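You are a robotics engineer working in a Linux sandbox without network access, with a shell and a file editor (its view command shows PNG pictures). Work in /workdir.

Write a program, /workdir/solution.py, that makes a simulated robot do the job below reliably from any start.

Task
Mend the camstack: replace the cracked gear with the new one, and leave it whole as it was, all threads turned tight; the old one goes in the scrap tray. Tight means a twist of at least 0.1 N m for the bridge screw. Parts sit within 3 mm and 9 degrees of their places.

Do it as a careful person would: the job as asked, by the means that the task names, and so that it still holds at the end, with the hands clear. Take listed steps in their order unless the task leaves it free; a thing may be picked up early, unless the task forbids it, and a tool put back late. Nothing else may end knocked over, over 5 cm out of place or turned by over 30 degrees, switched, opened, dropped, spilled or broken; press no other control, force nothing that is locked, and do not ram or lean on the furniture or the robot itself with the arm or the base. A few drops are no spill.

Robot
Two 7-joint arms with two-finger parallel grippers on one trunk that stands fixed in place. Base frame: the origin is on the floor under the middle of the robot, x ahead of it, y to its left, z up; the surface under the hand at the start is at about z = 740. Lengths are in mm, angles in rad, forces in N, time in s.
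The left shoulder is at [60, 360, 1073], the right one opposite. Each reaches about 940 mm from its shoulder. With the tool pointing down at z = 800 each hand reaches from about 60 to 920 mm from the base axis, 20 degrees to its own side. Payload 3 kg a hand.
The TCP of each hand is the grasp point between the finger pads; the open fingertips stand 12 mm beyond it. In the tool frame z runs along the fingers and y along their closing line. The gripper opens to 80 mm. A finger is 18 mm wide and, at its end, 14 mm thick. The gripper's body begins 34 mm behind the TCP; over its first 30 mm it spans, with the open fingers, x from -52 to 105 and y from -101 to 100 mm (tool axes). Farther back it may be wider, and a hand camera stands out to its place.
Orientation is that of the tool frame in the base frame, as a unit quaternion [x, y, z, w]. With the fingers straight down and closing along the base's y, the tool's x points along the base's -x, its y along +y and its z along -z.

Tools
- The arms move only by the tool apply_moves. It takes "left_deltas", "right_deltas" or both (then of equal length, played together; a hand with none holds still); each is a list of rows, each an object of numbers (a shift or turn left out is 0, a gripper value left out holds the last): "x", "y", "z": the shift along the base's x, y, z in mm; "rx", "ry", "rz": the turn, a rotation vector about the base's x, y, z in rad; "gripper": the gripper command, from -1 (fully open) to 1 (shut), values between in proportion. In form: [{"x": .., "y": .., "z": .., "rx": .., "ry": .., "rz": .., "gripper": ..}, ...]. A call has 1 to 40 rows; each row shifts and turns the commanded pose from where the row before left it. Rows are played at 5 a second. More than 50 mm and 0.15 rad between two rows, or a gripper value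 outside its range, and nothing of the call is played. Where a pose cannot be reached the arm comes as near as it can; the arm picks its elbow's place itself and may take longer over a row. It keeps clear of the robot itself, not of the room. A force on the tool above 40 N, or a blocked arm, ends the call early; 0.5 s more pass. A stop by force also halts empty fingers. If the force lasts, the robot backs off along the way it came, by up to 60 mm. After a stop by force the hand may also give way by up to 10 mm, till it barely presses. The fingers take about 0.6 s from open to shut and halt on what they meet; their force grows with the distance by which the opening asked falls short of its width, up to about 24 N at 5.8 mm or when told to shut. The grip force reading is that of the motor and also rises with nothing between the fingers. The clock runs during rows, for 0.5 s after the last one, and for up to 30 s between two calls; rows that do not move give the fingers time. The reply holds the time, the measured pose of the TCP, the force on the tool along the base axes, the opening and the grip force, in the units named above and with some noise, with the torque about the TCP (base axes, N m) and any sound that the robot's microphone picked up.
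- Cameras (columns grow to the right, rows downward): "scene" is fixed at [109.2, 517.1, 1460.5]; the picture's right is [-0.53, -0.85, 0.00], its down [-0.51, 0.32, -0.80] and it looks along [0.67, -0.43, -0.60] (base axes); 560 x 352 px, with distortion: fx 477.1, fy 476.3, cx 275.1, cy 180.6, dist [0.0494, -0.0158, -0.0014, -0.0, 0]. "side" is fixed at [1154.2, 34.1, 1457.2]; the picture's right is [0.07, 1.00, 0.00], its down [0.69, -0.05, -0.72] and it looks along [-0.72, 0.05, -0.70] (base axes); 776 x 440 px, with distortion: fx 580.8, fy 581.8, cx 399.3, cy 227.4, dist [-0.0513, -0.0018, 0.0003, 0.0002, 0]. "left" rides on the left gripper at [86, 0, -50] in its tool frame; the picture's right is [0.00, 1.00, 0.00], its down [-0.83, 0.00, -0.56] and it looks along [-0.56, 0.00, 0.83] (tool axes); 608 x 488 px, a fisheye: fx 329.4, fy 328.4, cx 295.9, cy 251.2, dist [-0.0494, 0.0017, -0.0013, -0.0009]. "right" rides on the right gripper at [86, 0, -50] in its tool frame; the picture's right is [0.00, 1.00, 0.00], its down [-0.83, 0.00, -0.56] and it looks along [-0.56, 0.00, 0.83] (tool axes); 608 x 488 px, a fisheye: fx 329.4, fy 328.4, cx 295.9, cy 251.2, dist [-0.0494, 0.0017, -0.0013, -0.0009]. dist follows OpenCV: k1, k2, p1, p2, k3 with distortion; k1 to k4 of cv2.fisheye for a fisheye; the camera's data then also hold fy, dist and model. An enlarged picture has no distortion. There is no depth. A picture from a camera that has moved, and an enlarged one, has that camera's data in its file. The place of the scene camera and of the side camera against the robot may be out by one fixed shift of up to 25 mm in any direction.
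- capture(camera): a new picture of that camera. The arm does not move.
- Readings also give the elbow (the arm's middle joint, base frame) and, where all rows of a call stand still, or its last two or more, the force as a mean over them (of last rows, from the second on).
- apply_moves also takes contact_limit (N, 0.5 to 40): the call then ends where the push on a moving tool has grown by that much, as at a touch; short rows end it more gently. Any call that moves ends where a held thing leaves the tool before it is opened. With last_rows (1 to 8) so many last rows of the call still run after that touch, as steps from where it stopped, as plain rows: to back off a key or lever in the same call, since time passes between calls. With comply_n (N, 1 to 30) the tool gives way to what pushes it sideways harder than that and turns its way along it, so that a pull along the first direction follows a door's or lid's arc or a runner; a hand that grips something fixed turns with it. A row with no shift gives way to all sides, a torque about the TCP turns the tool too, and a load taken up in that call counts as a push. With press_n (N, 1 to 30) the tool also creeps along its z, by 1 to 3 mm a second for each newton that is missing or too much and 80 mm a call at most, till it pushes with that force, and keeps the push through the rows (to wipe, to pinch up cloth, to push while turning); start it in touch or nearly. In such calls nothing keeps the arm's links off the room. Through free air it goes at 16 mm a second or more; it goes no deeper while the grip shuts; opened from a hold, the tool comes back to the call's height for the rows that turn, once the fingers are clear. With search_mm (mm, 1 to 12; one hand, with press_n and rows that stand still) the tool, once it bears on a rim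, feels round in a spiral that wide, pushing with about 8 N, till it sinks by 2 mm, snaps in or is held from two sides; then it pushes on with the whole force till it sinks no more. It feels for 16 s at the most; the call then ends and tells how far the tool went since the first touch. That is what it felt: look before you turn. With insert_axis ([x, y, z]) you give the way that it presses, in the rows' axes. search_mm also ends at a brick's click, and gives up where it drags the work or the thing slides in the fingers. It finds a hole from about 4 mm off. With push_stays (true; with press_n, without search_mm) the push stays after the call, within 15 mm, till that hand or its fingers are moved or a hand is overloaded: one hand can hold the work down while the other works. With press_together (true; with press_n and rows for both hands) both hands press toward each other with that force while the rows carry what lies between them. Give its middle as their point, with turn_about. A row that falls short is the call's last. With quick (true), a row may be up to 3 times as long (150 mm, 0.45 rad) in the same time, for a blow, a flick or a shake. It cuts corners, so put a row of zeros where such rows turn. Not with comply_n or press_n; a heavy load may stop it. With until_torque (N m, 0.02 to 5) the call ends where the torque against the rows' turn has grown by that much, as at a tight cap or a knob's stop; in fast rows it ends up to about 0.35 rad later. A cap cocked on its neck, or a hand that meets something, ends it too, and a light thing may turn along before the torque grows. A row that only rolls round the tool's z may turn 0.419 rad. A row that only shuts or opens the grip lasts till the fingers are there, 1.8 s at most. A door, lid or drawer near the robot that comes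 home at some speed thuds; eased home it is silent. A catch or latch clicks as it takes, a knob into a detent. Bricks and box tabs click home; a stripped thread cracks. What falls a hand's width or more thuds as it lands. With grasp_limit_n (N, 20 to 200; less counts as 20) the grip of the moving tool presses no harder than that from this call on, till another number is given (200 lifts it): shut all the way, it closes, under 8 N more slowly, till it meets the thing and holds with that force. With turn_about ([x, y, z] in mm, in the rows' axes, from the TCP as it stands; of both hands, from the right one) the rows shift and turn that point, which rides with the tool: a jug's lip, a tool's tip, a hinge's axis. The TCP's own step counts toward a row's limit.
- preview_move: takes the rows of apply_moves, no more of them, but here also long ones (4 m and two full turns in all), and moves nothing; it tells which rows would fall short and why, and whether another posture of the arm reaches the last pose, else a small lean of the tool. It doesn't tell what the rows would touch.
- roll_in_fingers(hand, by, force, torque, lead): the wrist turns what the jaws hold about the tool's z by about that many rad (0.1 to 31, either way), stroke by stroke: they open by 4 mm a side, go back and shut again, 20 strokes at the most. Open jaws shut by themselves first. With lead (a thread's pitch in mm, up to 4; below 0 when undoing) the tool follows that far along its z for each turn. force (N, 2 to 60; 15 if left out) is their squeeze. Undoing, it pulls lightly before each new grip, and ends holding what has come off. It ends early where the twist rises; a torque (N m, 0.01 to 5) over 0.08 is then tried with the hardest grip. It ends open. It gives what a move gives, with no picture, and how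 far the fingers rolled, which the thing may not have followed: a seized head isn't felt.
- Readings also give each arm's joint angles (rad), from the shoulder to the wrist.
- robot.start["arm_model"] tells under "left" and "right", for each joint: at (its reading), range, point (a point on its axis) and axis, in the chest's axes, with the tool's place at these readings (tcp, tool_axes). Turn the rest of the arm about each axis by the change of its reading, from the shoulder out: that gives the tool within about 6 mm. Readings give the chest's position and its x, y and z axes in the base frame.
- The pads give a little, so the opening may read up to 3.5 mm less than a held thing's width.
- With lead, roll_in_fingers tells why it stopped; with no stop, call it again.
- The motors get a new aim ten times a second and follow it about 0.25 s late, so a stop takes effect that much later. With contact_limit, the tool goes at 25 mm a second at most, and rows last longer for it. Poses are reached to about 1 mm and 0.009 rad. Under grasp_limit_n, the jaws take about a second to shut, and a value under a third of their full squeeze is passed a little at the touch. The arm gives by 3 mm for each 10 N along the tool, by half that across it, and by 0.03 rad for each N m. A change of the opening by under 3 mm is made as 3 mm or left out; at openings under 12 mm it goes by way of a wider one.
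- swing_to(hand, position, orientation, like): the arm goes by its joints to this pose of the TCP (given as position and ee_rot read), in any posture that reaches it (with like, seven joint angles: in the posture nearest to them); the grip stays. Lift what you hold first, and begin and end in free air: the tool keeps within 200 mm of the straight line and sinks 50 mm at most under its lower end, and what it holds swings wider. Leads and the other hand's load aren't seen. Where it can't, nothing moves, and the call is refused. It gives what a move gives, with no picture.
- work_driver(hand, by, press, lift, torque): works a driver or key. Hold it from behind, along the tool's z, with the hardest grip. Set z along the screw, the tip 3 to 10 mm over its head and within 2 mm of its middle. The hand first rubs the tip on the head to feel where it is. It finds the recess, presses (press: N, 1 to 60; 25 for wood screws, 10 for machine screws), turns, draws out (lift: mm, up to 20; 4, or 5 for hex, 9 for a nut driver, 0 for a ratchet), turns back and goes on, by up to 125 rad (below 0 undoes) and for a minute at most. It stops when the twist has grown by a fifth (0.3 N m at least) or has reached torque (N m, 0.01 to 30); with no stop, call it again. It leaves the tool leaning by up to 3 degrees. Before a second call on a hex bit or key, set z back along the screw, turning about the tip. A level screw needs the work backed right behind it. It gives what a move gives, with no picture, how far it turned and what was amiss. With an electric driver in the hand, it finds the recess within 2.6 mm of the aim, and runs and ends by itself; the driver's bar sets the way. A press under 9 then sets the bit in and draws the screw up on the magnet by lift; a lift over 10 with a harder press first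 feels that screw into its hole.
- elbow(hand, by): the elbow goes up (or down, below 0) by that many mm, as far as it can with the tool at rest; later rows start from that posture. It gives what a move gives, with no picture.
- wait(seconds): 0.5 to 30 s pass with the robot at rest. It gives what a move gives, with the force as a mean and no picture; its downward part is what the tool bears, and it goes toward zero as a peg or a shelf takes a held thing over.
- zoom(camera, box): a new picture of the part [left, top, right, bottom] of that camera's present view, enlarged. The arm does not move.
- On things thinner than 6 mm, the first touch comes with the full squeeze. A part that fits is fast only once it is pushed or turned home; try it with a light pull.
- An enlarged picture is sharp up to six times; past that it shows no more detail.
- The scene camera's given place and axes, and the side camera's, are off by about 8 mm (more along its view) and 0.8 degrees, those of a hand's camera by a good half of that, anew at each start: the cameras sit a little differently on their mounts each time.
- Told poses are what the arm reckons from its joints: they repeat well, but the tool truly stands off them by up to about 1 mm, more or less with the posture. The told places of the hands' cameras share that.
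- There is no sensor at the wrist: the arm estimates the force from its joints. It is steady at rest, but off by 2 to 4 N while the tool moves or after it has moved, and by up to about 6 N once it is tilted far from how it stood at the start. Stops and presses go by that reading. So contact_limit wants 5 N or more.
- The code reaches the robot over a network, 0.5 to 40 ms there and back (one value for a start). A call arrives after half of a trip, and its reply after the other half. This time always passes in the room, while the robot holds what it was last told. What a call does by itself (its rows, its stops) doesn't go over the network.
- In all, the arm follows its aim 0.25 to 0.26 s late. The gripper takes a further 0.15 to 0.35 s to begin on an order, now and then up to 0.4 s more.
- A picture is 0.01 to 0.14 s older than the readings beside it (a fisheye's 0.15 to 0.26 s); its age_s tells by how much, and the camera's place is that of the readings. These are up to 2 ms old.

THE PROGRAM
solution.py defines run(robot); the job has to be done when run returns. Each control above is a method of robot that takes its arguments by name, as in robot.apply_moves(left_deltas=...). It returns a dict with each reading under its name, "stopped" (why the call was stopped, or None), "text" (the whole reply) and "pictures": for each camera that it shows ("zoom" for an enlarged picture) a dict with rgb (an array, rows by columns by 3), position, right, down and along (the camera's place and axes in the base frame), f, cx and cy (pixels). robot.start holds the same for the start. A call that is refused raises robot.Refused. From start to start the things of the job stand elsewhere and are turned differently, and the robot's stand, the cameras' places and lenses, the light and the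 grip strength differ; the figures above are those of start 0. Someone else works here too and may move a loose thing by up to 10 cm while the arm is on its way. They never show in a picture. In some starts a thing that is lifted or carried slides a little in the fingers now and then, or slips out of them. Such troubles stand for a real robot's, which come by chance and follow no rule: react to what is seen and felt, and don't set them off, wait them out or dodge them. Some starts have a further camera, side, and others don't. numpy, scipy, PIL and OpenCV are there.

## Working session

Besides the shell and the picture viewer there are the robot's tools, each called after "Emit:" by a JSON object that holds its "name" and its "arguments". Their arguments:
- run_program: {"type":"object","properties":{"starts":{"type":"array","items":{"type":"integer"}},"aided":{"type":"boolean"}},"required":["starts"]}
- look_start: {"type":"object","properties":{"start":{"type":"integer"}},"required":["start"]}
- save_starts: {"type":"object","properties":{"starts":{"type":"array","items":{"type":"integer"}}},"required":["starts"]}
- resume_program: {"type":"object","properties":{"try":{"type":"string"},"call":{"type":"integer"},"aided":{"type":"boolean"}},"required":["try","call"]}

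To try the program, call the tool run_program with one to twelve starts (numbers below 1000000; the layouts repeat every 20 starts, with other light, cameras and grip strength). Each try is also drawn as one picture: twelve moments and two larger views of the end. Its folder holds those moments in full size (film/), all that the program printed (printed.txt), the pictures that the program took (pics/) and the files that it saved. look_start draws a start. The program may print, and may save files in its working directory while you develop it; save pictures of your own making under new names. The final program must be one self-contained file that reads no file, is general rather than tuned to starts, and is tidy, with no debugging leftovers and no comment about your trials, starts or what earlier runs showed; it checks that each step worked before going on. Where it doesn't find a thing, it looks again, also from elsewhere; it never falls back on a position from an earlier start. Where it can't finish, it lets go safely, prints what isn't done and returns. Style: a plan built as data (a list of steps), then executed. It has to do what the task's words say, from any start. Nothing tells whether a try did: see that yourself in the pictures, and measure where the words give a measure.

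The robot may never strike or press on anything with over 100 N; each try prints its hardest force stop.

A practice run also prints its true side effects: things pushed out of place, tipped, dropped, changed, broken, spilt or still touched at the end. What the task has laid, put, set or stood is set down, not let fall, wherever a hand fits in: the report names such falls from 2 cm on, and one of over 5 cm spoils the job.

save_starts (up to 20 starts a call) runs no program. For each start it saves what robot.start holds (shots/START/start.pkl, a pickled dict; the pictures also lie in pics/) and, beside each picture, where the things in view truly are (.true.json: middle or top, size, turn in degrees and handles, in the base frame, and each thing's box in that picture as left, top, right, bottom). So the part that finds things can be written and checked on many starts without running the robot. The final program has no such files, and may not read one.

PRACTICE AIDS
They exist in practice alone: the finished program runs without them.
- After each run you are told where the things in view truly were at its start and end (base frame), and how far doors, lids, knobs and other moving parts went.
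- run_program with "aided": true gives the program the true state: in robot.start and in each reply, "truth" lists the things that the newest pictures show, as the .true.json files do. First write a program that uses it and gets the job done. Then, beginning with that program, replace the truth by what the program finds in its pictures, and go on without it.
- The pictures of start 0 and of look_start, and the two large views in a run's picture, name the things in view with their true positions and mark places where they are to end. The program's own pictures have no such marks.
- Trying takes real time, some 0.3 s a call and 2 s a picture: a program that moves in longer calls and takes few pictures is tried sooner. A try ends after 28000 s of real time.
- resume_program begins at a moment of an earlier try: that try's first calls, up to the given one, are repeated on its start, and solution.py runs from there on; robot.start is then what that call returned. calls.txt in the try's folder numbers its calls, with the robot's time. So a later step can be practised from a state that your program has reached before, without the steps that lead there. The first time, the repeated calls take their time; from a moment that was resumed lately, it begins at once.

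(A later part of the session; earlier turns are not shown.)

Emit:
{"name": "run_program", "arguments": {"starts": [60,61,62,63,64,65,66,67,68,69,70,71]}}

```text
start 60: the program ran to its end; ended at 2069 s after 727 calls; force stops 0; side effects: none; picture: runs/036_start60/film.png
truly, at the start (base frame, mm): new gear middle [717.0, -88.0, 747.0], turned 34.0 degrees; red zigzag cam middle [680.0, 100.0, 783.0], turned -90.0 degrees; yellow scallop cam middle [680.0, 100.0, 794.0], turned -90.0 degrees; green blind hem cam middle [680.0, 100.0, 805.0], turned -90.0 degrees; blue wave cam middle [680.0, 100.0, 816.0], turned -90.0 degrees; bearing bridge middle [680.0, 100.0, 827.0], turned -90.0 degrees; bridge screw middle [680.0, 152.0, 826.0], turned -90.0 degrees; bridge screw middle [680.0, 48.0, 826.0], turned -90.0 degrees; cracked gear middle [680.0, 100.0, 771.0], turned -90.0 degrees; scrap top [545.0, -176.0, 744.0], turned -53.0 degrees; leaflet middle [847.0, 221.0, 873.0], turned -84.0 degrees; screw block middle [670.0, 420.0, 745.0], turned 0.0 degrees; scrap tray middle [545.0, -176.0, 754.0], turned -53.0 degrees
truly, at the end (base frame, mm): new gear middle [680.0, 100.0, 771.0], turned 0.0 degrees; red zigzag cam middle [680.0, 100.0, 784.0], turned -90.0 degrees; yellow scallop cam middle [680.0, 100.0, 795.0], turned -90.0 degrees; green blind hem cam middle [680.0, 100.0, 806.0], turned -90.0 degrees; blue wave cam middle [680.0, 100.0, 817.0], turned -90.0 degrees; bearing bridge middle [644.0, 291.0, 744.0], turned -95.0 degrees; bridge screw middle [690.0, 420.0, 751.0], turned 91.0 degrees; bridge screw middle [651.0, 421.0, 751.0], turned 108.0 degrees; cracked gear middle [541.0, 20.0, 747.0], turned -90.0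 degrees; scrap top [545.0, -176.0, 744.0], turned -53.0 degrees; cross screwdriver middle [621.0, -277.0, 755.0], turned 44.0 degrees; screw block middle [671.0, 420.0, 745.0], turned 0.0 degrees; scrap tray middle [545.0, -176.0, 754.0], turned -53.0 degrees
Not done: put on the bridge; put in the left screw; run in the left screw; put in the righ

start 61: the program ran to its end; ended at 1567 s after 625 calls; force stops 0; side effects: none; picture: runs/036_start61/film.png
truly, at the start (base frame, mm): new gear middle [620.0, -99.0, 747.0], turned -171.0 degrees; red zigzag cam middle [730.0, 0.0, 783.0], turned -90.0 degrees; yellow scallop cam middle [730.0, 0.0, 794.0], turned -90.0 degrees; green blind hem cam middle [730.0, 0.0, 805.0], turned -90.0 degrees; blue wave cam middle [730.0, 0.0, 816.0], turned -90.0 degrees; bearing bridge middle [730.0, 0.0, 827.0], turned -90.0 degrees; bridge screw middle [730.0, 52.0, 826.0], turned -90.0 degrees; bridge screw middle [730.0, -52.0, 826.0], turned -90.0 degrees; cracked gear middle [730.0, 0.0, 771.0], turned -90.0 degrees; scrap top [681.0, -323.0, 744.0], turned -163.0 degrees; scrap tray middle [681.0, -323.0, 754.0], turned -163.0 degrees; cross screwdriver middle [822.0, -177.0, 755.0], turned 83.0 degrees; screw block middle [720.0, 320.0, 745.0], turned 0.0 degrees
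truly, at the end (base frame, mm): new gear middle [730.0, 0.0, 771.0], turned -179.0 degrees; red zigzag cam middle [730.0, 0.0, 784.0], turned -89.0 degrees; yellow scallop cam middle [730.0, 0.0, 795.0], turned -90.0 degrees; green blind hem cam middle [730.0, 0.0, 806.0], turned -90.0 degrees; blue wave cam middle [730.0, 0.0, 817.0], turned -90.0 degrees; bearing bridge middle [730.0, 0.0, 827.0], turned -89.0 degrees; bridge screw middle [730.0, 52.0, 826.0], turned -179.0 degrees; bridge screw middle [730.0, -52.0, 826.0], turned 70.0 degrees; cracked gear middle [682.0, -316.0, 751.0], turned -117.0 degrees; scrap top [681.0, -323.0, 744.0], turned -163.0 degrees; scrap tray middle [681.0, -323.0, 754.0], turned -163.0 degrees; screw block middle [723.0, 321.0, 745.0], turned -1.0 degrees
The camstack is mended.

start 62: the program ran to its end; ended at 1642 s after 603 calls; force stops 0; side effects: none; picture: runs/036_start62/film.png
truly, at the start (base frame, mm): new gear middle [631.0, -13.0, 747.0], turned 80.0 degrees; red zigzag cam middle [730.0, 50.0, 783.0], turned -90.0 degrees; yellow scallop cam middle [730.0, 50.0, 794.0], turned -90.0 degrees; green blind hem cam middle [730.0, 50.0, 805.0], turned -90.0 degrees; blue wave cam middle [730.0, 50.0, 816.0], turned -90.0 degrees; bearing bridge middle [730.0, 50.0, 827.0], turned -90.0 degrees; bridge screw middle [730.0, 102.0, 826.0], turned -90.0 degrees; bridge screw middle [730.0, -2.0, 826.0], turned -90.0 degrees; cracked gear middle [730.0, 50.0, 771.0], turned -90.0 degrees; scrap top [627.0, -205.0, 744.0], turned 0.0 degrees; scrap tray middle [627.0, -205.0, 754.0], turned 0.0 degrees; screw block middle [720.0, 370.0, 745.0], turned 0.0 degrees; cross screwdriver middle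 [794.0, -227.0, 755.0], turned 120.0 degrees
truly, at the end (base frame, mm): new gear middle [730.0, 50.0, 771.0], turned -89.0 degrees; red zigzag cam middle [730.0, 50.0, 784.0], turned 95.0 degrees; yellow scallop cam middle [730.0, 50.0, 795.0], turned -90.0 degrees; green blind hem cam middle [730.0, 50.0, 806.0], turned -90.0 degrees; blue wave cam middle [730.0, 50.0, 817.0], turned -90.0 degrees; bearing bridge middle [730.0, 50.0, 827.0], turned -89.0 degrees; bridge screw middle [730.0, 102.0, 826.0], turned -147.0 degrees; bridge screw middle [730.0, -2.0, 826.0], turned -127.0 degrees; cracked gear middle [631.0, -201.0, 751.0], turned -106.0 degrees; scrap top [627.0, -205.0, 744.0], turned 0.0 degrees; scrap tray middle [627.0, -205.0, 754.0], turned 0.0 degrees; screw block middle [722.0, 370.0, 745.0], turned 0.0 degrees
The camstack is mended.

start 63: the program ran to its end; ended at 1628 s after 645 calls; force stops 0; side effects: none; picture: runs/036_start63/film.png
truly, at the start (base frame, mm): new gear middle [747.0, -124.0, 747.0], turned 112.0 degrees; red zigzag cam middle [680.0, 50.0, 783.0], turned -90.0 degrees; yellow scallop cam middle [680.0, 50.0, 794.0], turned -90.0 degrees; green blind hem cam middle [680.0, 50.0, 805.0], turned -90.0 degrees; blue wave cam middle [680.0, 50.0, 816.0], turned -90.0 degrees; bearing bridge middle [680.0, 50.0, 827.0], turned -90.0 degrees; bridge screw middle [680.0, 102.0, 826.0], turned -90.0 degrees; bridge screw middle [680.0, -2.0, 826.0], turned -90.0 degrees; cracked gear middle [680.0, 50.0, 771.0], turned -90.0 degrees; scrap top [554.0, -123.0, 744.0], turned 49.0 degrees; cross screwdriver middle [718.0, -297.0, 755.0], turned 65.0 degrees; scrap tray middle [554.0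, -123.0, 754.0], turned 49.0 degrees; screw block middle [670.0, 370.0, 745.0], turned 0.0 degrees; leaflet middle [908.0, 162.0, 873.0], turned -86.0 degrees
truly, at the end (base frame, mm): new gear middle [680.0, 50.0, 771.0], turned 90.0 degrees; red zigzag cam middle [680.0, 50.0, 784.0], turned -90.0 degrees; yellow scallop cam middle [680.0, 50.0, 795.0], turned -90.0 degrees; green blind hem cam middle [680.0, 50.0, 806.0], turned -90.0 degrees; blue wave cam middle [680.0, 50.0, 817.0], turned -90.0 degrees; bearing bridge middle [680.0, 51.0, 827.0], turned -89.0 degrees; bridge screw middle [680.0, 102.0, 826.0], turned -123.0 degrees; bridge screw middle [680.0, -2.0, 826.0], turned -168.0 degrees; cracked gear middle [555.0, -118.0, 751.0], turned -101.0 degrees; scrap top [554.0, -123.0, 744.0], turned 49.0 degrees; screw block middle [671.0, 370.0, 745.0], turned 0.0 degrees; cross screwdriver middle [717.0, -296.0, 755.0], turned 64.0 degrees; scrap tray middle [554.0, -123.0, 754.0], turned 49.0 degrees
The camstack is mended.

start 64: the program ran to its end; ended at 1488 s after 552 calls; force stops 0; side effects: none; picture: runs/036_start64/film.png
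truly, at the start (base frame, mm): new gear middle [677.0, -72.0, 747.0], turned 149.0 degrees; red zigzag cam middle [680.0, 100.0, 783.0], turned -90.0 degrees; yellow scallop cam middle [680.0, 100.0, 794.0], turned -90.0 degrees; green blind hem cam middle [680.0, 100.0, 805.0], turned -90.0 degrees; blue wave cam middle [680.0, 100.0, 816.0], turned -90.0 degrees; bearing bridge middle [680.0, 100.0, 827.0], turned -90.0 degrees; bridge screw middle [680.0, 152.0, 826.0], turned -90.0 degrees; bridge screw middle [680.0, 48.0, 826.0], turned -90.0 degrees; cracked gear middle [680.0, 100.0, 771.0], turned -90.0 degrees; scrap top [545.0, -189.0, 744.0], turned -82.0 degrees; scrap tray middle [545.0, -189.0, 754.0], turned -82.0 degrees; cross screwdriver middle [701.0, -226.0, 755.0], turned 114.0 degrees; screw block middle [670.0, 420.0, 745.0], turned 0.0 degrees; leaflet middle [951.0, 161.0, 873.0], turned -86.0 degrees
truly, at the end (base frame, mm): new gear middle [680.0, 100.0, 771.0], turned 90.0 degrees; red zigzag cam middle [680.0, 100.0, 784.0], turned -90.0 degrees; yellow scallop cam middle [680.0, 100.0, 795.0], turned -90.0 degrees; green blind hem cam middle [680.0, 100.0, 806.0], turned -90.0 degrees; blue wave cam middle [680.0, 101.0, 817.0], turned -90.0 degrees; bearing bridge middle [679.0, 100.0, 827.0], turned -89.0 degrees; bridge screw middle [680.0, 152.0, 826.0], turned -90.0 degrees; bridge screw middle [680.0, 48.0, 826.0], turned -120.0 degrees; cracked gear middle [544.0, -186.0, 751.0], turned -126.0 degrees; scrap top [545.0, -189.0, 744.0], turned -82.0 degrees; screw block middle [671.0, 420.0, 745.0], turned 0.0 degrees; scrap tray middle [545.0, -189.0, 754.0], turned -82.0 degrees; cross screwdriver middle [700.0, -226.0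, 755.0], turned 113.0 degrees
The camstack is mended.

start 65: the program ran to its end; ended at 1443 s after 539 calls; force stops 0; side effects: none; picture: runs/036_start65/film.png
truly, at the start (base frame, mm): new gear middle [584.0, -47.0, 747.0], turned 44.0 degrees; red zigzag cam middle [680.0, 100.0, 783.0], turned -90.0 degrees; yellow scallop cam middle [680.0, 100.0, 794.0], turned -90.0 degrees; green blind hem cam middle [680.0, 100.0, 805.0], turned -90.0 degrees; blue wave cam middle [680.0, 100.0, 816.0], turned -90.0 degrees; bearing bridge middle [680.0, 100.0, 827.0], turned -90.0 degrees; bridge screw middle [680.0, 152.0, 826.0], turned -90.0 degrees; bridge screw middle [680.0, 48.0, 826.0], turned -90.0 degrees; cracked gear middle [680.0, 100.0, 771.0], turned -90.0 degrees; scrap top [673.0, -171.0, 744.0], turned 31.0 degrees; scrap tray middle [673.0, -171.0, 754.0], turned 31.0 degrees; cross screwdriver middle [804.0, -147.0, 755.0], turned 87.0 degrees; screw block middle [670.0, 420.0, 745.0], turned 0.0 degrees; leaflet middle [957.0, 128.0, 873.0], turned -87.0 degrees
truly, at the end (base frame, mm): new gear middle [680.0, 100.0, 771.0], turned 0.0 degrees; red zigzag cam middle [680.0, 100.0, 784.0], turned -88.0 degrees; yellow scallop cam middle [680.0, 101.0, 795.0], turned -90.0 degrees; green blind hem cam middle [680.0, 101.0, 806.0], turned -90.0 degrees; blue wave cam middle [680.0, 101.0, 817.0], turned -90.0 degrees; bearing bridge middle [680.0, 101.0, 827.0], turned -89.0 degrees; bridge screw middle [680.0, 152.0, 826.0], turned -153.0 degrees; bridge screw middle [680.0, 48.0, 826.0], turned -107.0 degrees; cracked gear middle [674.0, -168.0, 751.0], turned -104.0 degrees; scrap top [673.0, -171.0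, 744.0], turned 31.0 degrees; screw block middle [672.0, 420.0, 745.0], turned 0.0 degrees; scrap tray middle [673.0, -171.0, 754.0], turned 31.0 degrees
The camstack is mended.

start 66: the program ran to its end; ended at 1689 s after 664 calls; force stops 2, the hardest at 40 N; side effects: none; picture: runs/036_start66/film.png
truly, at the start (base frame, mm): new gear middle [758.0, -129.0, 747.0], turned -17.0 degrees; red zigzag cam middle [680.0, 0.0, 783.0], turned -90.0 degrees; yellow scallop cam middle [680.0, 0.0, 794.0], turned -90.0 degrees; green blind hem cam middle [680.0, 0.0, 805.0], turned -90.0 degrees; blue wave cam middle [680.0, 0.0, 816.0], turned -90.0 degrees; bearing bridge middle [680.0, 0.0, 827.0], turned -90.0 degrees; bridge screw middle [680.0, 52.0, 826.0], turned -90.0 degrees; bridge screw middle [680.0, -52.0, 826.0], turned -90.0 degrees; cracked gear middle [680.0, 0.0, 771.0], turned -90.0 degrees; scrap top [616.0, -214.0, 744.0], turned 103.0 degrees; screw block middle [670.0, 320.0, 745.0], turned 0.0 degrees; scrap tray middle [616.0, -214.0, 754.0], turned 103.0 degrees; leaflet middle [930.0, 95.0, 873.0], turned -84.0 degrees
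truly, at the end (base frame, mm): new gear middle [680.0, 0.0, 771.0], turned 0.0 degrees; red zigzag cam middle [680.0, 0.0, 784.0], turned -90.0 degrees; yellow scallop cam middle [680.0, 0.0, 795.0], turned -90.0 degrees; green blind hem cam middle [680.0, 0.0, 806.0], turned -90.0 degrees; blue wave cam middle [680.0, 1.0, 817.0], turned -90.0 degrees; bearing bridge middle [680.0, 0.0, 827.0], turned -90.0 degrees; bridge screw middle [680.0, 52.0, 826.0], turned -130.0 degrees; bridge screw middle [680.0, -52.0, 826.0], turned 104.0 degrees; cracked gear middle [611.0, -214.0, 751.0], turned -123.0 degrees; scrap top [616.0, -214.0, 744.0], turned 103.0 degrees; screw block middle [671.0, 320.0, 745.0], turned 0.0 degrees; scrap tray middle [616.0, -214.0, 754.0], turned 103.0 degrees; cross screwdriver middle [766.0, -300.0, 753.0], turned 85.0 degrees
The camstack is mended.

start 67: the program ran to its end; ended at 1502 s after 581 calls; force stops 1, the hardest at 40 N; side effects: none; picture: runs/036_start67/film.png
truly, at the start (base frame, mm): new gear middle [731.0, -91.0, 747.0], turned -157.0 degrees; red zigzag cam middle [680.0, 50.0, 783.0], turned -90.0 degrees; yellow scallop cam middle [680.0, 50.0, 794.0], turned -90.0 degrees; green blind hem cam middle [680.0, 50.0, 805.0], turned -90.0 degrees; blue wave cam middle [680.0, 50.0, 816.0], turned -90.0 degrees; bearing bridge middle [680.0, 50.0, 827.0], turned -90.0 degrees; bridge screw middle [680.0, 102.0, 826.0], turned -90.0 degrees; bridge screw middle [680.0, -2.0, 826.0], turned -90.0 degrees; cracked gear middle [680.0, 50.0, 771.0], turned -90.0 degrees; scrap top [598.0, -211.0, 744.0], turned -81.0 degrees; scrap tray middle [598.0, -211.0, 754.0], turned -81.0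 degrees; cross screwdriver middle [744.0, -241.0, 755.0], turned 57.0 degrees; screw block middle [670.0, 370.0, 745.0], turned 0.0 degrees; leaflet middle [949.0, 130.0, 873.0], turned -86.0 degrees
truly, at the end (base frame, mm): new gear middle [680.0, 50.0, 771.0], turned -180.0 degrees; red zigzag cam middle [680.0, 50.0, 784.0], turned -90.0 degrees; yellow scallop cam middle [680.0, 50.0, 795.0], turned -90.0 degrees; green blind hem cam middle [680.0, 50.0, 806.0], turned -90.0 degrees; blue wave cam middle [680.0, 50.0, 817.0], turned -90.0 degrees; bearing bridge middle [680.0, 50.0, 827.0], turned -89.0 degrees; bridge screw middle [680.0, 102.0, 826.0], turned -154.0 degrees; bridge screw middle [680.0, -2.0, 826.0], turned -103.0 degrees; cracked gear middle [599.0, -207.0, 751.0], turned -111.0 degrees; scrap top [598.0, -211.0, 744.0], turned -81.0 degrees; screw block middle [670.0, 370.0, 745.0], turned 0.0 degrees; scrap tray middle [598.0, -211.0, 754.0], turned -81.0 degrees; cross screwdriver middle [744.0, -241.0, 755.0], turned 57.0 degrees
The camstack is mended.

start 68: the program ran to its end; ended at 1578 s after 592 calls; force stops 0; side effects: none; picture: runs/036_start68/film.png
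truly, at the start (base frame, mm): new gear middle [614.0, 110.0, 747.0], turned -73.0 degrees; red zigzag cam middle [780.0, 100.0, 783.0], turned -90.0 degrees; yellow scallop cam middle [780.0, 100.0, 794.0], turned -90.0 degrees; green blind hem cam middle [780.0, 100.0, 805.0], turned -90.0 degrees; blue wave cam middle [780.0, 100.0, 816.0], turned -90.0 degrees; bearing bridge middle [780.0, 100.0, 827.0], turned -90.0 degrees; bridge screw middle [780.0, 152.0, 826.0], turned -90.0 degrees; bridge screw middle [780.0, 48.0, 826.0], turned -90.0 degrees; cracked gear middle [780.0, 100.0, 771.0], turned -90.0 degrees; scrap top [794.0, -102.0, 744.0], turned -111.0 degrees; screw block middle [770.0, 420.0, 745.0], turned 0.0 degrees; scrap tray middle [794.0, -102.0, 754.0], turned -111.0 degrees
truly, at the end (base frame, mm): new gear middle [780.0, 100.0, 771.0], turned -90.0 degrees; red zigzag cam middle [780.0, 100.0, 784.0], turned -90.0 degrees; yellow scallop cam middle [780.0, 100.0, 795.0], turned -90.0 degrees; green blind hem cam middle [780.0, 100.0, 806.0], turned -90.0 degrees; blue wave cam middle [780.0, 100.0, 817.0], turned -90.0 degrees; bearing bridge middle [780.0, 101.0, 827.0], turned -89.0 degrees; bridge screw middle [780.0, 152.0, 826.0], turned -118.0 degrees; bridge screw middle [780.0, 48.0, 826.0], turned -138.0 degrees; cracked gear middle [795.0, -96.0, 751.0], turned -155.0 degrees; scrap top [794.0, -102.0, 744.0], turned -111.0 degrees; screw block middle [773.0, 420.0, 745.0], turned 0.0 degrees
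The camstack is mended.

start 69: the program ran to its end; ended at 1564 s after 609 calls; force stops 1, the hardest at 40 N; side effects: none; picture: runs/036_start69/film.png
truly, at the start (base frame, mm): new gear middle [604.0, -88.0, 747.0], turned -32.0 degrees; red zigzag cam middle [730.0, 50.0, 783.0], turned -90.0 degrees; yellow scallop cam middle [730.0, 50.0, 794.0], turned -90.0 degrees; green blind hem cam middle [730.0, 50.0, 805.0], turned -90.0 degrees; blue wave cam middle [730.0, 50.0, 816.0], turned -90.0 degrees; bearing bridge middle [730.0, 50.0, 827.0], turned -90.0 degrees; bridge screw middle [730.0, 102.0, 826.0], turned -90.0 degrees; bridge screw middle [730.0, -2.0, 826.0], turned -90.0 degrees; cracked gear middle [730.0, 50.0, 771.0], turned -90.0 degrees; scrap top [611.0, -230.0, 744.0], turned -58.0 degrees; scrap tray middle [611.0, -230.0, 754.0], turned -58.0 degrees; screw block middle [720.0, 370.0, 745.0], turned 0.0 degrees
truly, at the end (base frame, mm): new gear middle [730.0, 50.0, 771.0], turned 0.0 degrees; red zigzag cam middle [730.0, 51.0, 784.0], turned -90.0 degrees; yellow scallop cam middle [730.0, 50.0, 795.0], turned -90.0 degrees; green blind hem cam middle [730.0, 50.0, 806.0], turned -90.0 degrees; blue wave cam middle [730.0, 51.0, 817.0], turned -90.0 degrees; bearing bridge middle [730.0, 51.0, 827.0], turned -89.0 degrees; bridge screw middle [730.0, 102.0, 826.0], turned -132.0 degrees; bridge screw middle [730.0, -2.0, 826.0], turned -138.0 degrees; cracked gear middle [614.0, -225.0, 751.0], turned -72.0 degrees; scrap top [611.0, -230.0, 744.0], turned -58.0 degrees; scrap tray middle [611.0, -230.0, 754.0], turned -58.0 degrees; screw block middle [721.0, 370.0, 745.0], turned 0.0 degrees
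The camstack is mended.

start 70: the program ran to its end; ended at 1637 s after 611 calls; force stops 0; side effects: none; picture: runs/036_start70/film.png
truly, at the start (base frame, mm): new gear middle [816.0, -107.0, 747.0], turned 168.0 degrees; red zigzag cam middle [780.0, 50.0, 783.0], turned -90.0 degrees; yellow scallop cam middle [780.0, 50.0, 794.0], turned -90.0 degrees; green blind hem cam middle [780.0, 50.0, 805.0], turned -90.0 degrees; blue wave cam middle [780.0, 50.0, 816.0], turned -90.0 degrees; bearing bridge middle [780.0, 50.0, 827.0], turned -90.0 degrees; bridge screw middle [780.0, 102.0, 826.0], turned -90.0 degrees; bridge screw middle [780.0, -2.0, 826.0], turned -90.0 degrees; cracked gear middle [780.0, 50.0, 771.0], turned -90.0 degrees; scrap top [701.0, -169.0, 744.0], turned -80.0 degrees; scrap tray middle [701.0, -169.0, 754.0], turned -80.0 degrees; screw block middle [770.0, 370.0, 745.0], turned 0.0 degrees; cross screwdriver middle [898.0, -238.0, 755.0], turned 85.0 degrees
truly, at the end (base frame, mm): new gear middle [780.0, 50.0, 771.0], turned 90.0 degrees; red zigzag cam middle [780.0, 50.0, 784.0], turned -92.0 degrees; yellow scallop cam middle [780.0, 50.0, 795.0], turned -90.0 degrees; green blind hem cam middle [780.0, 50.0, 806.0], turned -90.0 degrees; blue wave cam middle [780.0, 50.0, 817.0], turned -90.0 degrees; bearing bridge middle [780.0, 50.0, 827.0], turned -89.0 degrees; bridge screw middle [780.0, 102.0, 826.0], turned -96.0 degrees; bridge screw middle [780.0, -2.0, 826.0], turned -134.0 degrees; cracked gear middle [700.0, -169.0, 751.0], turned -125.0 degrees; scrap top [701.0, -169.0, 744.0], turned -80.0 degrees; screw block middle [771.0, 370.0, 745.0], turned 0.0 degrees; scrap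 tray middle [701.0, -169.0, 754.0], turned -80.0 degrees
The camstack is mended.

start 71: the program ran to its end; ended at 1171 s after 579 calls; force stops 0; side effects: none; picture: runs/036_start71/film.png
truly, at the start (base frame, mm): new gear middle [822.0, 5.0, 747.0], turned -57.0 degrees; red zigzag cam middle [680.0, 100.0, 783.0], turned -90.0 degrees; yellow scallop cam middle [680.0, 100.0, 794.0], turned -90.0 degrees; green blind hem cam middle [680.0, 100.0, 805.0], turned -90.0 degrees; blue wave cam middle [680.0, 100.0, 816.0], turned -90.0 degrees; bearing bridge middle [680.0, 100.0, 827.0], turned -90.0 degrees; bridge screw middle [680.0, 152.0, 826.0], turned -90.0 degrees; bridge screw middle [680.0, 48.0, 826.0], turned -90.0 degrees; cracked gear middle [680.0, 100.0, 771.0], turned -90.0 degrees; scrap top [577.0, -69.0, 744.0], turned 30.0 degrees; scrap tray middle [577.0, -69.0, 754.0], turned 30.0 degrees; screw block middle [670.0, 420.0, 745.0], turned 0.0 degrees; cross screwdriver middle [758.0, -147.0, 755.0], turned 53.0 degrees
truly, at the end (base frame, mm): new gear middle [680.0, 100.0, 771.0], turned -89.0 degrees; red zigzag cam middle [680.0, 100.0, 784.0], turned -90.0 degrees; yellow scallop cam middle [680.0, 100.0, 795.0], turned -90.0 degrees; green blind hem cam middle [680.0, 100.0, 806.0], turned -90.0 degrees; blue wave cam middle [680.0, 100.0, 817.0], turned -90.0 degrees; bearing bridge middle [680.0, 100.0, 827.0], turned -91.0 degrees; bridge screw middle [694.0, 421.0, 752.0], turned 123.0 degrees; bridge screw middle [652.0, 420.0, 751.0], turned 106.0 degrees; cracked gear middle [501.0, 20.0, 747.0], turned -90.0 degrees; scrap top [577.0, -69.0, 744.0], turned 30.0 degrees; cross screwdriver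 middle [617.0, -278.0, 755.0], turned 95.0 degrees; screw block middle [673.0, 420.0, 745.0], turned 0.0 degrees
Not done: put in the left screw; run in the left screw; put in the right screw; run in the
```

```bash
cd /workdir; for s in 60 61 62 63 64 65 66 67 68 69 70 71; do echo "--- $s"; grep -E '!! FAILED|STOP' runs/036_start$s/log.txt | cut -c1-230 | head -24; done
```

```text
--- 60
!! FAILED put on the bridge : the fingers did not get hold of the bridge t 839.8
!! FAILED put on the bridge : the bridge first had to be drawn clear t 953.1
!! FAILED put on the bridge : the bridge first had to be drawn clear t 1000.4
!! FAILED put on the bridge : the bridge first had to be drawn clear t 1221.9
!! FAILED put on the bridge : the bridge first had to be drawn clear t 1318.5
!! FAILED put on the bridge : the bridge first had to be drawn clear t 1443.1
!! FAILED put on the bridge : the bridge first had to be drawn clear t 1574.2
!! FAILED put on the bridge : the bridge first had to be drawn clear t 1695.8
!! FAILED put on the bridge : the bridge first had to be drawn clear t 1922.2
!! FAILED put on the bridge : the bridge first had to be drawn clear t 2063.5
--- 61
!! FAILED put on the new gear : the fingers did not get hold of the new gear t 695.7
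      #425 l mv (729.9 -11.9 876.7 y-74.0 l0.0) err [-12.  131.8  -0.3] 1.6 w 0.0 F [0.8, 0.1, -0.5] q [ 0.2  0.7  0.2  1.6 -0.2  0.9 -0.8] STOP stopped in row 5 (left hand): the held thing left the tool; the commanded pose is now
!! FAILED put in the right screw : the right screw has left the fingers t 1065.7
--- 62
      #234 l mv (474.8 255.1 873.7 y-133.8 l39.7) err [117.9 -97.9   0.1] 21.9 w 31.1 F [-0.5, 0.6, -2.1] q [ 0.4  0.3 -0.   2.3 -1.4  0.5 -1.1] STOP stopped in row 6 (left hand): the held thing left the tool; the commanded pose i
!! FAILED take off the red cam : the red cam has left the fingers t 649.7
      #282 l mv (632.5 -11.9 874.2 y-25.7 l0.5) err [-0.3  0.3  0.5] 0.0 w 41.0 F [0.2, 0.4, 0.1] q [ 0.7  0.6 -0.1  1.7  0.1  0.8  0.1] STOP stopped in row 4 (left hand): the held thing left the tool; the commanded pose is now th
!! FAILED put on the new gear : the new gear has left the fingers t 738.5
--- 63
      #144 l mv (670.8 369.8 878.9 y-44.1 l0.0) err [  2.2 -90.1   0.6] 6.0 w 0.0 F [-0.9, 1.1, 0.2] q [-0.   0.5  0.2  2.  -0.1  0.7 -0.7] STOP stopped in row 7 (left hand): the held thing left the tool; the commanded pose is now
!! FAILED take out the right screw : the right screw has left the fingers t 523.3
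!! FAILED take out the right screw : the fallen screw cannot be taken as it has to be t 571.1
!! FAILED take out the right screw : the fallen screw first had to be drawn clear t 585.7
      #588 r mv (726.0 -280.7 794.5 y64.0 l4.0) err [-0.1  0.1  0.6] 0.2 w 0.0 F [-0.5, -0.3, -1.5] q [-0.4  0.9  0.7  1.6 -0.8  0.9 -0.5] STOP stopped in row 5 (right hand): the held thing left the tool; the commanded pose is now
!! FAILED put the screwdriver back : the screwdriver has left the fingers t 1534.1
--- 64
!! FAILED put on the red cam : the fingers did not get hold of the red cam t 758.6
--- 65
--- 66
      #31 r mv (773.4 -279.9 936.9 y89.9 l4.1) err [  0.5   0.4 -70.2] 0.0 w 0.0 F [0.2, 0.3, -0.4] q [ 0.2  0.8 -0.1  1.5 -0.   0.9 -1.4] STOP stopped in row 4 (right hand): the held thing left the tool; the commanded pose is now
!! FAILED loosen the left screw : the screwdriver has left the fingers t 47.8
!! FAILED loosen the left screw : the tip of the screwdriver could not be made out t 113.5
!! FAILED loosen the right screw : the right screw was not loosened (the force on the tool passed its limit at 40 N (the readings are from after the stop); the commanded pose is now the measured one) t 228.8
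      #475 l mv (680.2 -11.5 878.9 y-75.9 l0.0) err [-20.3 223.1  -0.2] 21.1 w 0.0 F [0.7, -0.4, -0.7] q [-0.1  0.5  0.3  2.  -0.2  0.7 -1.3] STOP stopped in row 3 (left hand): the held thing left the tool; the commanded pose is n
!! FAILED put in the right screw : the right screw has left the fingers t 1218.5
--- 67
      #173 l mv (560.0 260.5 747.8 y-90.2 l0.5) err [ 0.4 -0.5  6.6] 0.3 w 21.7 F [-0.8, 0.2, 2.2] q [-0.   0.5  0.2  2.3 -0.3  0.3 -1.2] STOP stopped in row 7 (left hand): the force on the tool passed its limit at 40 N (the readi
!! FAILED put on the new gear : the fingers did not get hold of the new gear t 699.1
--- 68
--- 69
      #31 r mv (835.3 -227.0 937.1 y78.9 l6.8) err [ -0.3  -0.1 -69.6] 0.2 w 0.0 F [0.7, 1.1, 2.8] q [ 0.2  1.  -0.   1.1 -0.1  1.  -1.1] STOP stopped in row 4 (right hand): the held thing left the tool; the commanded pose is now 
!! FAILED loosen the left screw : the screwdriver has left the fingers t 47.5
      #47 r mv (838.8 -217.8 937.4 y78.0 l7.5) err [-0.5  0.  -0.2] 0.2 w 0.0 F [1.6, -1.4, 2.6] q [ 0.2  0.9 -0.   1.  -0.1  1.1 -1.1] STOP stopped in row 5 (right hand): the held thing left the tool; the commanded pose is now th
!! FAILED loosen the left screw : the screwdriver has left the fingers t 75.0
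!! FAILED put on the green cam : the fingers did not get hold of the green cam t 826.1
      #565 r mv (614.6 -225.0 874.4 y77.5 l0.1) err [-36.9 119.2  -0. ] 5.6 w 0.0 F [0.3, -2.1, 1.1] q [ 0.3  0.4  0.2  2.1 -0.1  0.6 -0.9] STOP stopped in row 4 (right hand): the held thing left the tool; the commanded pose is no
!! FAILED put the cracked gear in the scrap tray : the cracked gear has left the fingers t 1477.9
--- 70
!! FAILED put on the yellow cam : the fingers did not get hold of the yellow cam t 862.6
--- 71
!! FAILED put in the left screw : the tip of the left screw could not be made out t 852.0
!! FAILED put in the left screw : the tip of the left screw could not be made out t 854.2
!! FAILED put in the left screw : the bridge is not where it was t 862.0
!! FAILED put in the left screw : the tip of the left screw could not be made out t 898.0
!! FAILED put in the left screw : the tip of the left screw could not be made out t 912.6
!! FAILED put in the left screw : the left screw is not where it was t 988.6
!! FAILED put in the left screw : the fingers did not get hold of the fallen screw t 1069.7
!! FAILED put in the left screw : the fallen screw first had to be drawn clear t 1102.0
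!! FAILED put in the left screw : the fallen screw first had to be drawn clear t 1135.5
!! FAILED put in the left screw : the fallen screw first had to be drawn clear t 1167.6
```

```bash
cd /workdir; sed -n '/== step 20/,$p' runs/036_start60/log.txt | grep -v ' mv ' | cut -c1-200 | head -70
```

```text
== step 20 put on the bridge t 828.4 call 352
   pick left bridge (560.6 259.4 754.9 y-90.0 l0.0)
    v077 l inspect bridge 0.88 OK (560.8 259.9 740.7 y-0.1) moved [0.2 0.5 0. ] [ 0.   0.  -0.1] 
!! FAILED put on the bridge : the fingers did not get hold of the bridge t 839.8
  > hunt bridge
    v080 examine bridge from (681.2 100.1 827.7 y87.7) 0.08 NO [668.5 114.8 838.2] y89 t44  
    v082 examine bridge from (681.2 100.1 831.7 y29.2) 0.23 NO [700.9  97.4 841.1] y67 t65  
    v084 examine bridge from (650.0 90.0 758.7 y19.5) 0.44 NO [639.9  99.6 773.6] y41 t65  
    v086 examine bridge from (675.0 40.0 758.7 y39.0) 0.15 NO [654.3  40.6 747.3] y70 t66  
        joint 4 margin 0.01 [-0.3  -0.33 -0.23  3.02 -0.18  0.44  0.23]
        joint 4 margin 0.03 [ 0.01 -0.37 -0.63  3.01 -0.48  0.48 -1.36]
    v088 examine bridge from (330.0 -500.0 758.7 y-87.7) 0.79 OK [ 322.8 -507.5  750.7] y-89 t68  
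  > move_aside bridge
  > drag bridge
        joint 4 margin 0.01 [-0.16 -0.3  -0.46  3.03 -0.34  0.41 -0.55]
        joint 4 margin 0.01 [-0.15 -0.28 -0.47  3.02 -0.32  0.39 -0.56]
        joint 4 margin 0.05 [-0.01  0.08 -0.38  2.99  0.38  0.08 -1.04]
        joint 4 margin 0.11 [-0.48  0.27  0.14  2.93  0.61 -0.07 -1.22]
        joint 4 margin 0.07 [-0.47  0.26  0.24  2.97  0.64 -0.1  -1.14]
        joint 4 margin 0.06 [ 1.7   0.72 -1.73  2.97  1.23  0.76 -1.46]
!! FAILED put on the bridge : the bridge first had to be drawn clear t 953.1
  > hunt bridge
        joint 4 margin 0.05 [ 1.76  0.77 -1.81  2.98  1.18  0.82 -1.43]
    v091 examine bridge from (645.0 100.0 758.7 y9.7) 0.71 OK [633.3 109.2 765.9] y-1 t73  
  > move_aside bridge
  > drag bridge
!! FAILED put on the bridge : the bridge first had to be drawn clear t 1000.4
  > hunt bridge
    v094 examine bridge from (681.2 100.1 827.7 y-39.0) 0.31 NO [700.1  96.3 837.3] y-83 t70  
    v096 examine bridge from (681.2 100.1 831.7 y-39.0) 0.33 NO [700.7  94.8 839.5] y-107 t85  
        joint 4 margin 0.03 [ 2.06  1.07 -1.78  3.01  1.3   1.1  -0.71]
        joint 4 margin 0.01 [ 2.16  0.85 -1.89  3.03  1.17  0.89 -2.42]
    v098 examine bridge from (330.0 -390.0 758.7 y-39.0) 0.13 NO [ 333.5 -378.5  751.7] y-1 t52  
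    v100 examine bridge from (1005.0 -385.0 758.7 y29.2) 0.10 NO [ 991.  -385.2  772.8] y49 t41  
        joint 4 margin 0.10 [ 2.12  1.02 -1.81  2.94  1.23  1.08 -0.7 ]
        joint 4 margin 0.10 [ 2.11  1.   -1.75  2.94  1.27  1.05 -0.7 ]
        joint 4 margin 0.08 [ 2.19  0.76 -1.87  2.96  1.11  0.83 -2.42]
    v102 examine bridge from (355.0 -355.0 758.7 y-39.0) 0.16 NO [ 367.1 -342.4  770.9] y-5 t52  
    v104 examine bridge from (980.0 -350.0 758.7 y39.0) 0.08 NO [ 983.2 -328.8  764.6] y71 t45  
        joint 1 margin 0.12 [ 2.74 -0.79 -2.13  1.64 -0.73  1.13 -1.27]
        joint 1 margin 0.13 [ 2.73 -0.81 -2.11  1.64 -0.76  1.14  0.54]
    v107 examine bridge from (681.2 100.1 827.7 y87.7) 0.08 NO [667.4 114.8 835.5] y84 t42  
        joint 1 margin 0.14 [ 2.72 -0.81 -2.1   1.63 -0.75  1.15  0.54]
    v109 examine bridge from (681.2 100.1 831.7 y29.2) 0.22 NO [693.7 112.8 844.7] y73 t71  
        joint 1 margin 0.13 [ 2.73 -0.86 -2.15  1.77 -0.85  1.01  0.61]
    v111 examine bridge from (650.0 90.0 758.7 y19.5) 0.44 NO [635.5 101.7 764. ] y-22 t65  
        joint 1 margin 0.07 [ 2.8  -1.12 -1.98  1.53 -1.07  1.22 -1.16]
        joint 1 margin 0.04 [ 2.83 -1.04 -2.07  1.55 -0.97  1.15  0.61]
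    v113 examine bridge from (675.0 40.0 758.7 y39.0) 0.15 NO [658.   44.  745.5] y89 t80  
    v115 examine bridge from (645.0 130.0 758.7 y0.0) 0.69 OK [632.5 123.7 767.7] y-0 t74  
  > move_aside bridge
  > drag bridge
!! FAILED put on the bridge : the bridge first had to be drawn clear t 1221.9
  > hunt bridge
        joint 1 margin 0.01 [ 2.86 -0.98 -1.79  1.28 -0.94  1.55 -0.65]
    v118 examine bridge from (681.2 100.1 827.7 y-39.0) 0.35 NO [699.7  98.  841.3] y-103 t84  
    v120 examine bridge from (681.2 100.1 831.7 y-39.0) 0.36 NO [699.7  98.7 842.1] y-105 t85  
    v122 examine bridge from (1005.0 -390.0 758.7 y29.2) 0.10 NO [1005.6 -382.5  760.6] y43 t40  
    v124 examine bridge from (640.0 85.0 758.7 y0.0) 0.72 OK [632.6  99.7 766. ] y2 t74  
  > move_aside bridge
  > drag bridge
!! FAILED put on the bridge : the bridge first had to be drawn clear t 1318.5
  > hunt bridge
        joint 1 margin 0.01 [ 2.85 -0.98 -1.78  1.29 -0.95  1.56 -0.64]
    v127 examine bridge from (681.2 100.1 827.7 y-39.0) 0.33 NO [700.6 102.  840.2] y-102 t84  
    v129 examine bridge from (681.2 100.1 831.7 y-39.0) 0.33 NO [701.2 103.1 842. ] y-111 t85  
        joint 2 margin 0.19 [ 0.3   1.53 -1.25  0.59  1.41  0.97 -0.16]
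    v131 examine bridge from (1005.0 -390.0 758.7 y29.2) 0.10 NO [ 992.8 -387.6  775.1] y54 t43  
        joint 4 margin 0.02 [ 2.13  1.15 -1.81  3.02  1.28  1.17 -0.7 ]
        joint 4 margin 0.02 [ 2.1   1.11 -1.77  3.01  1.32  1.15 -0.71]
```

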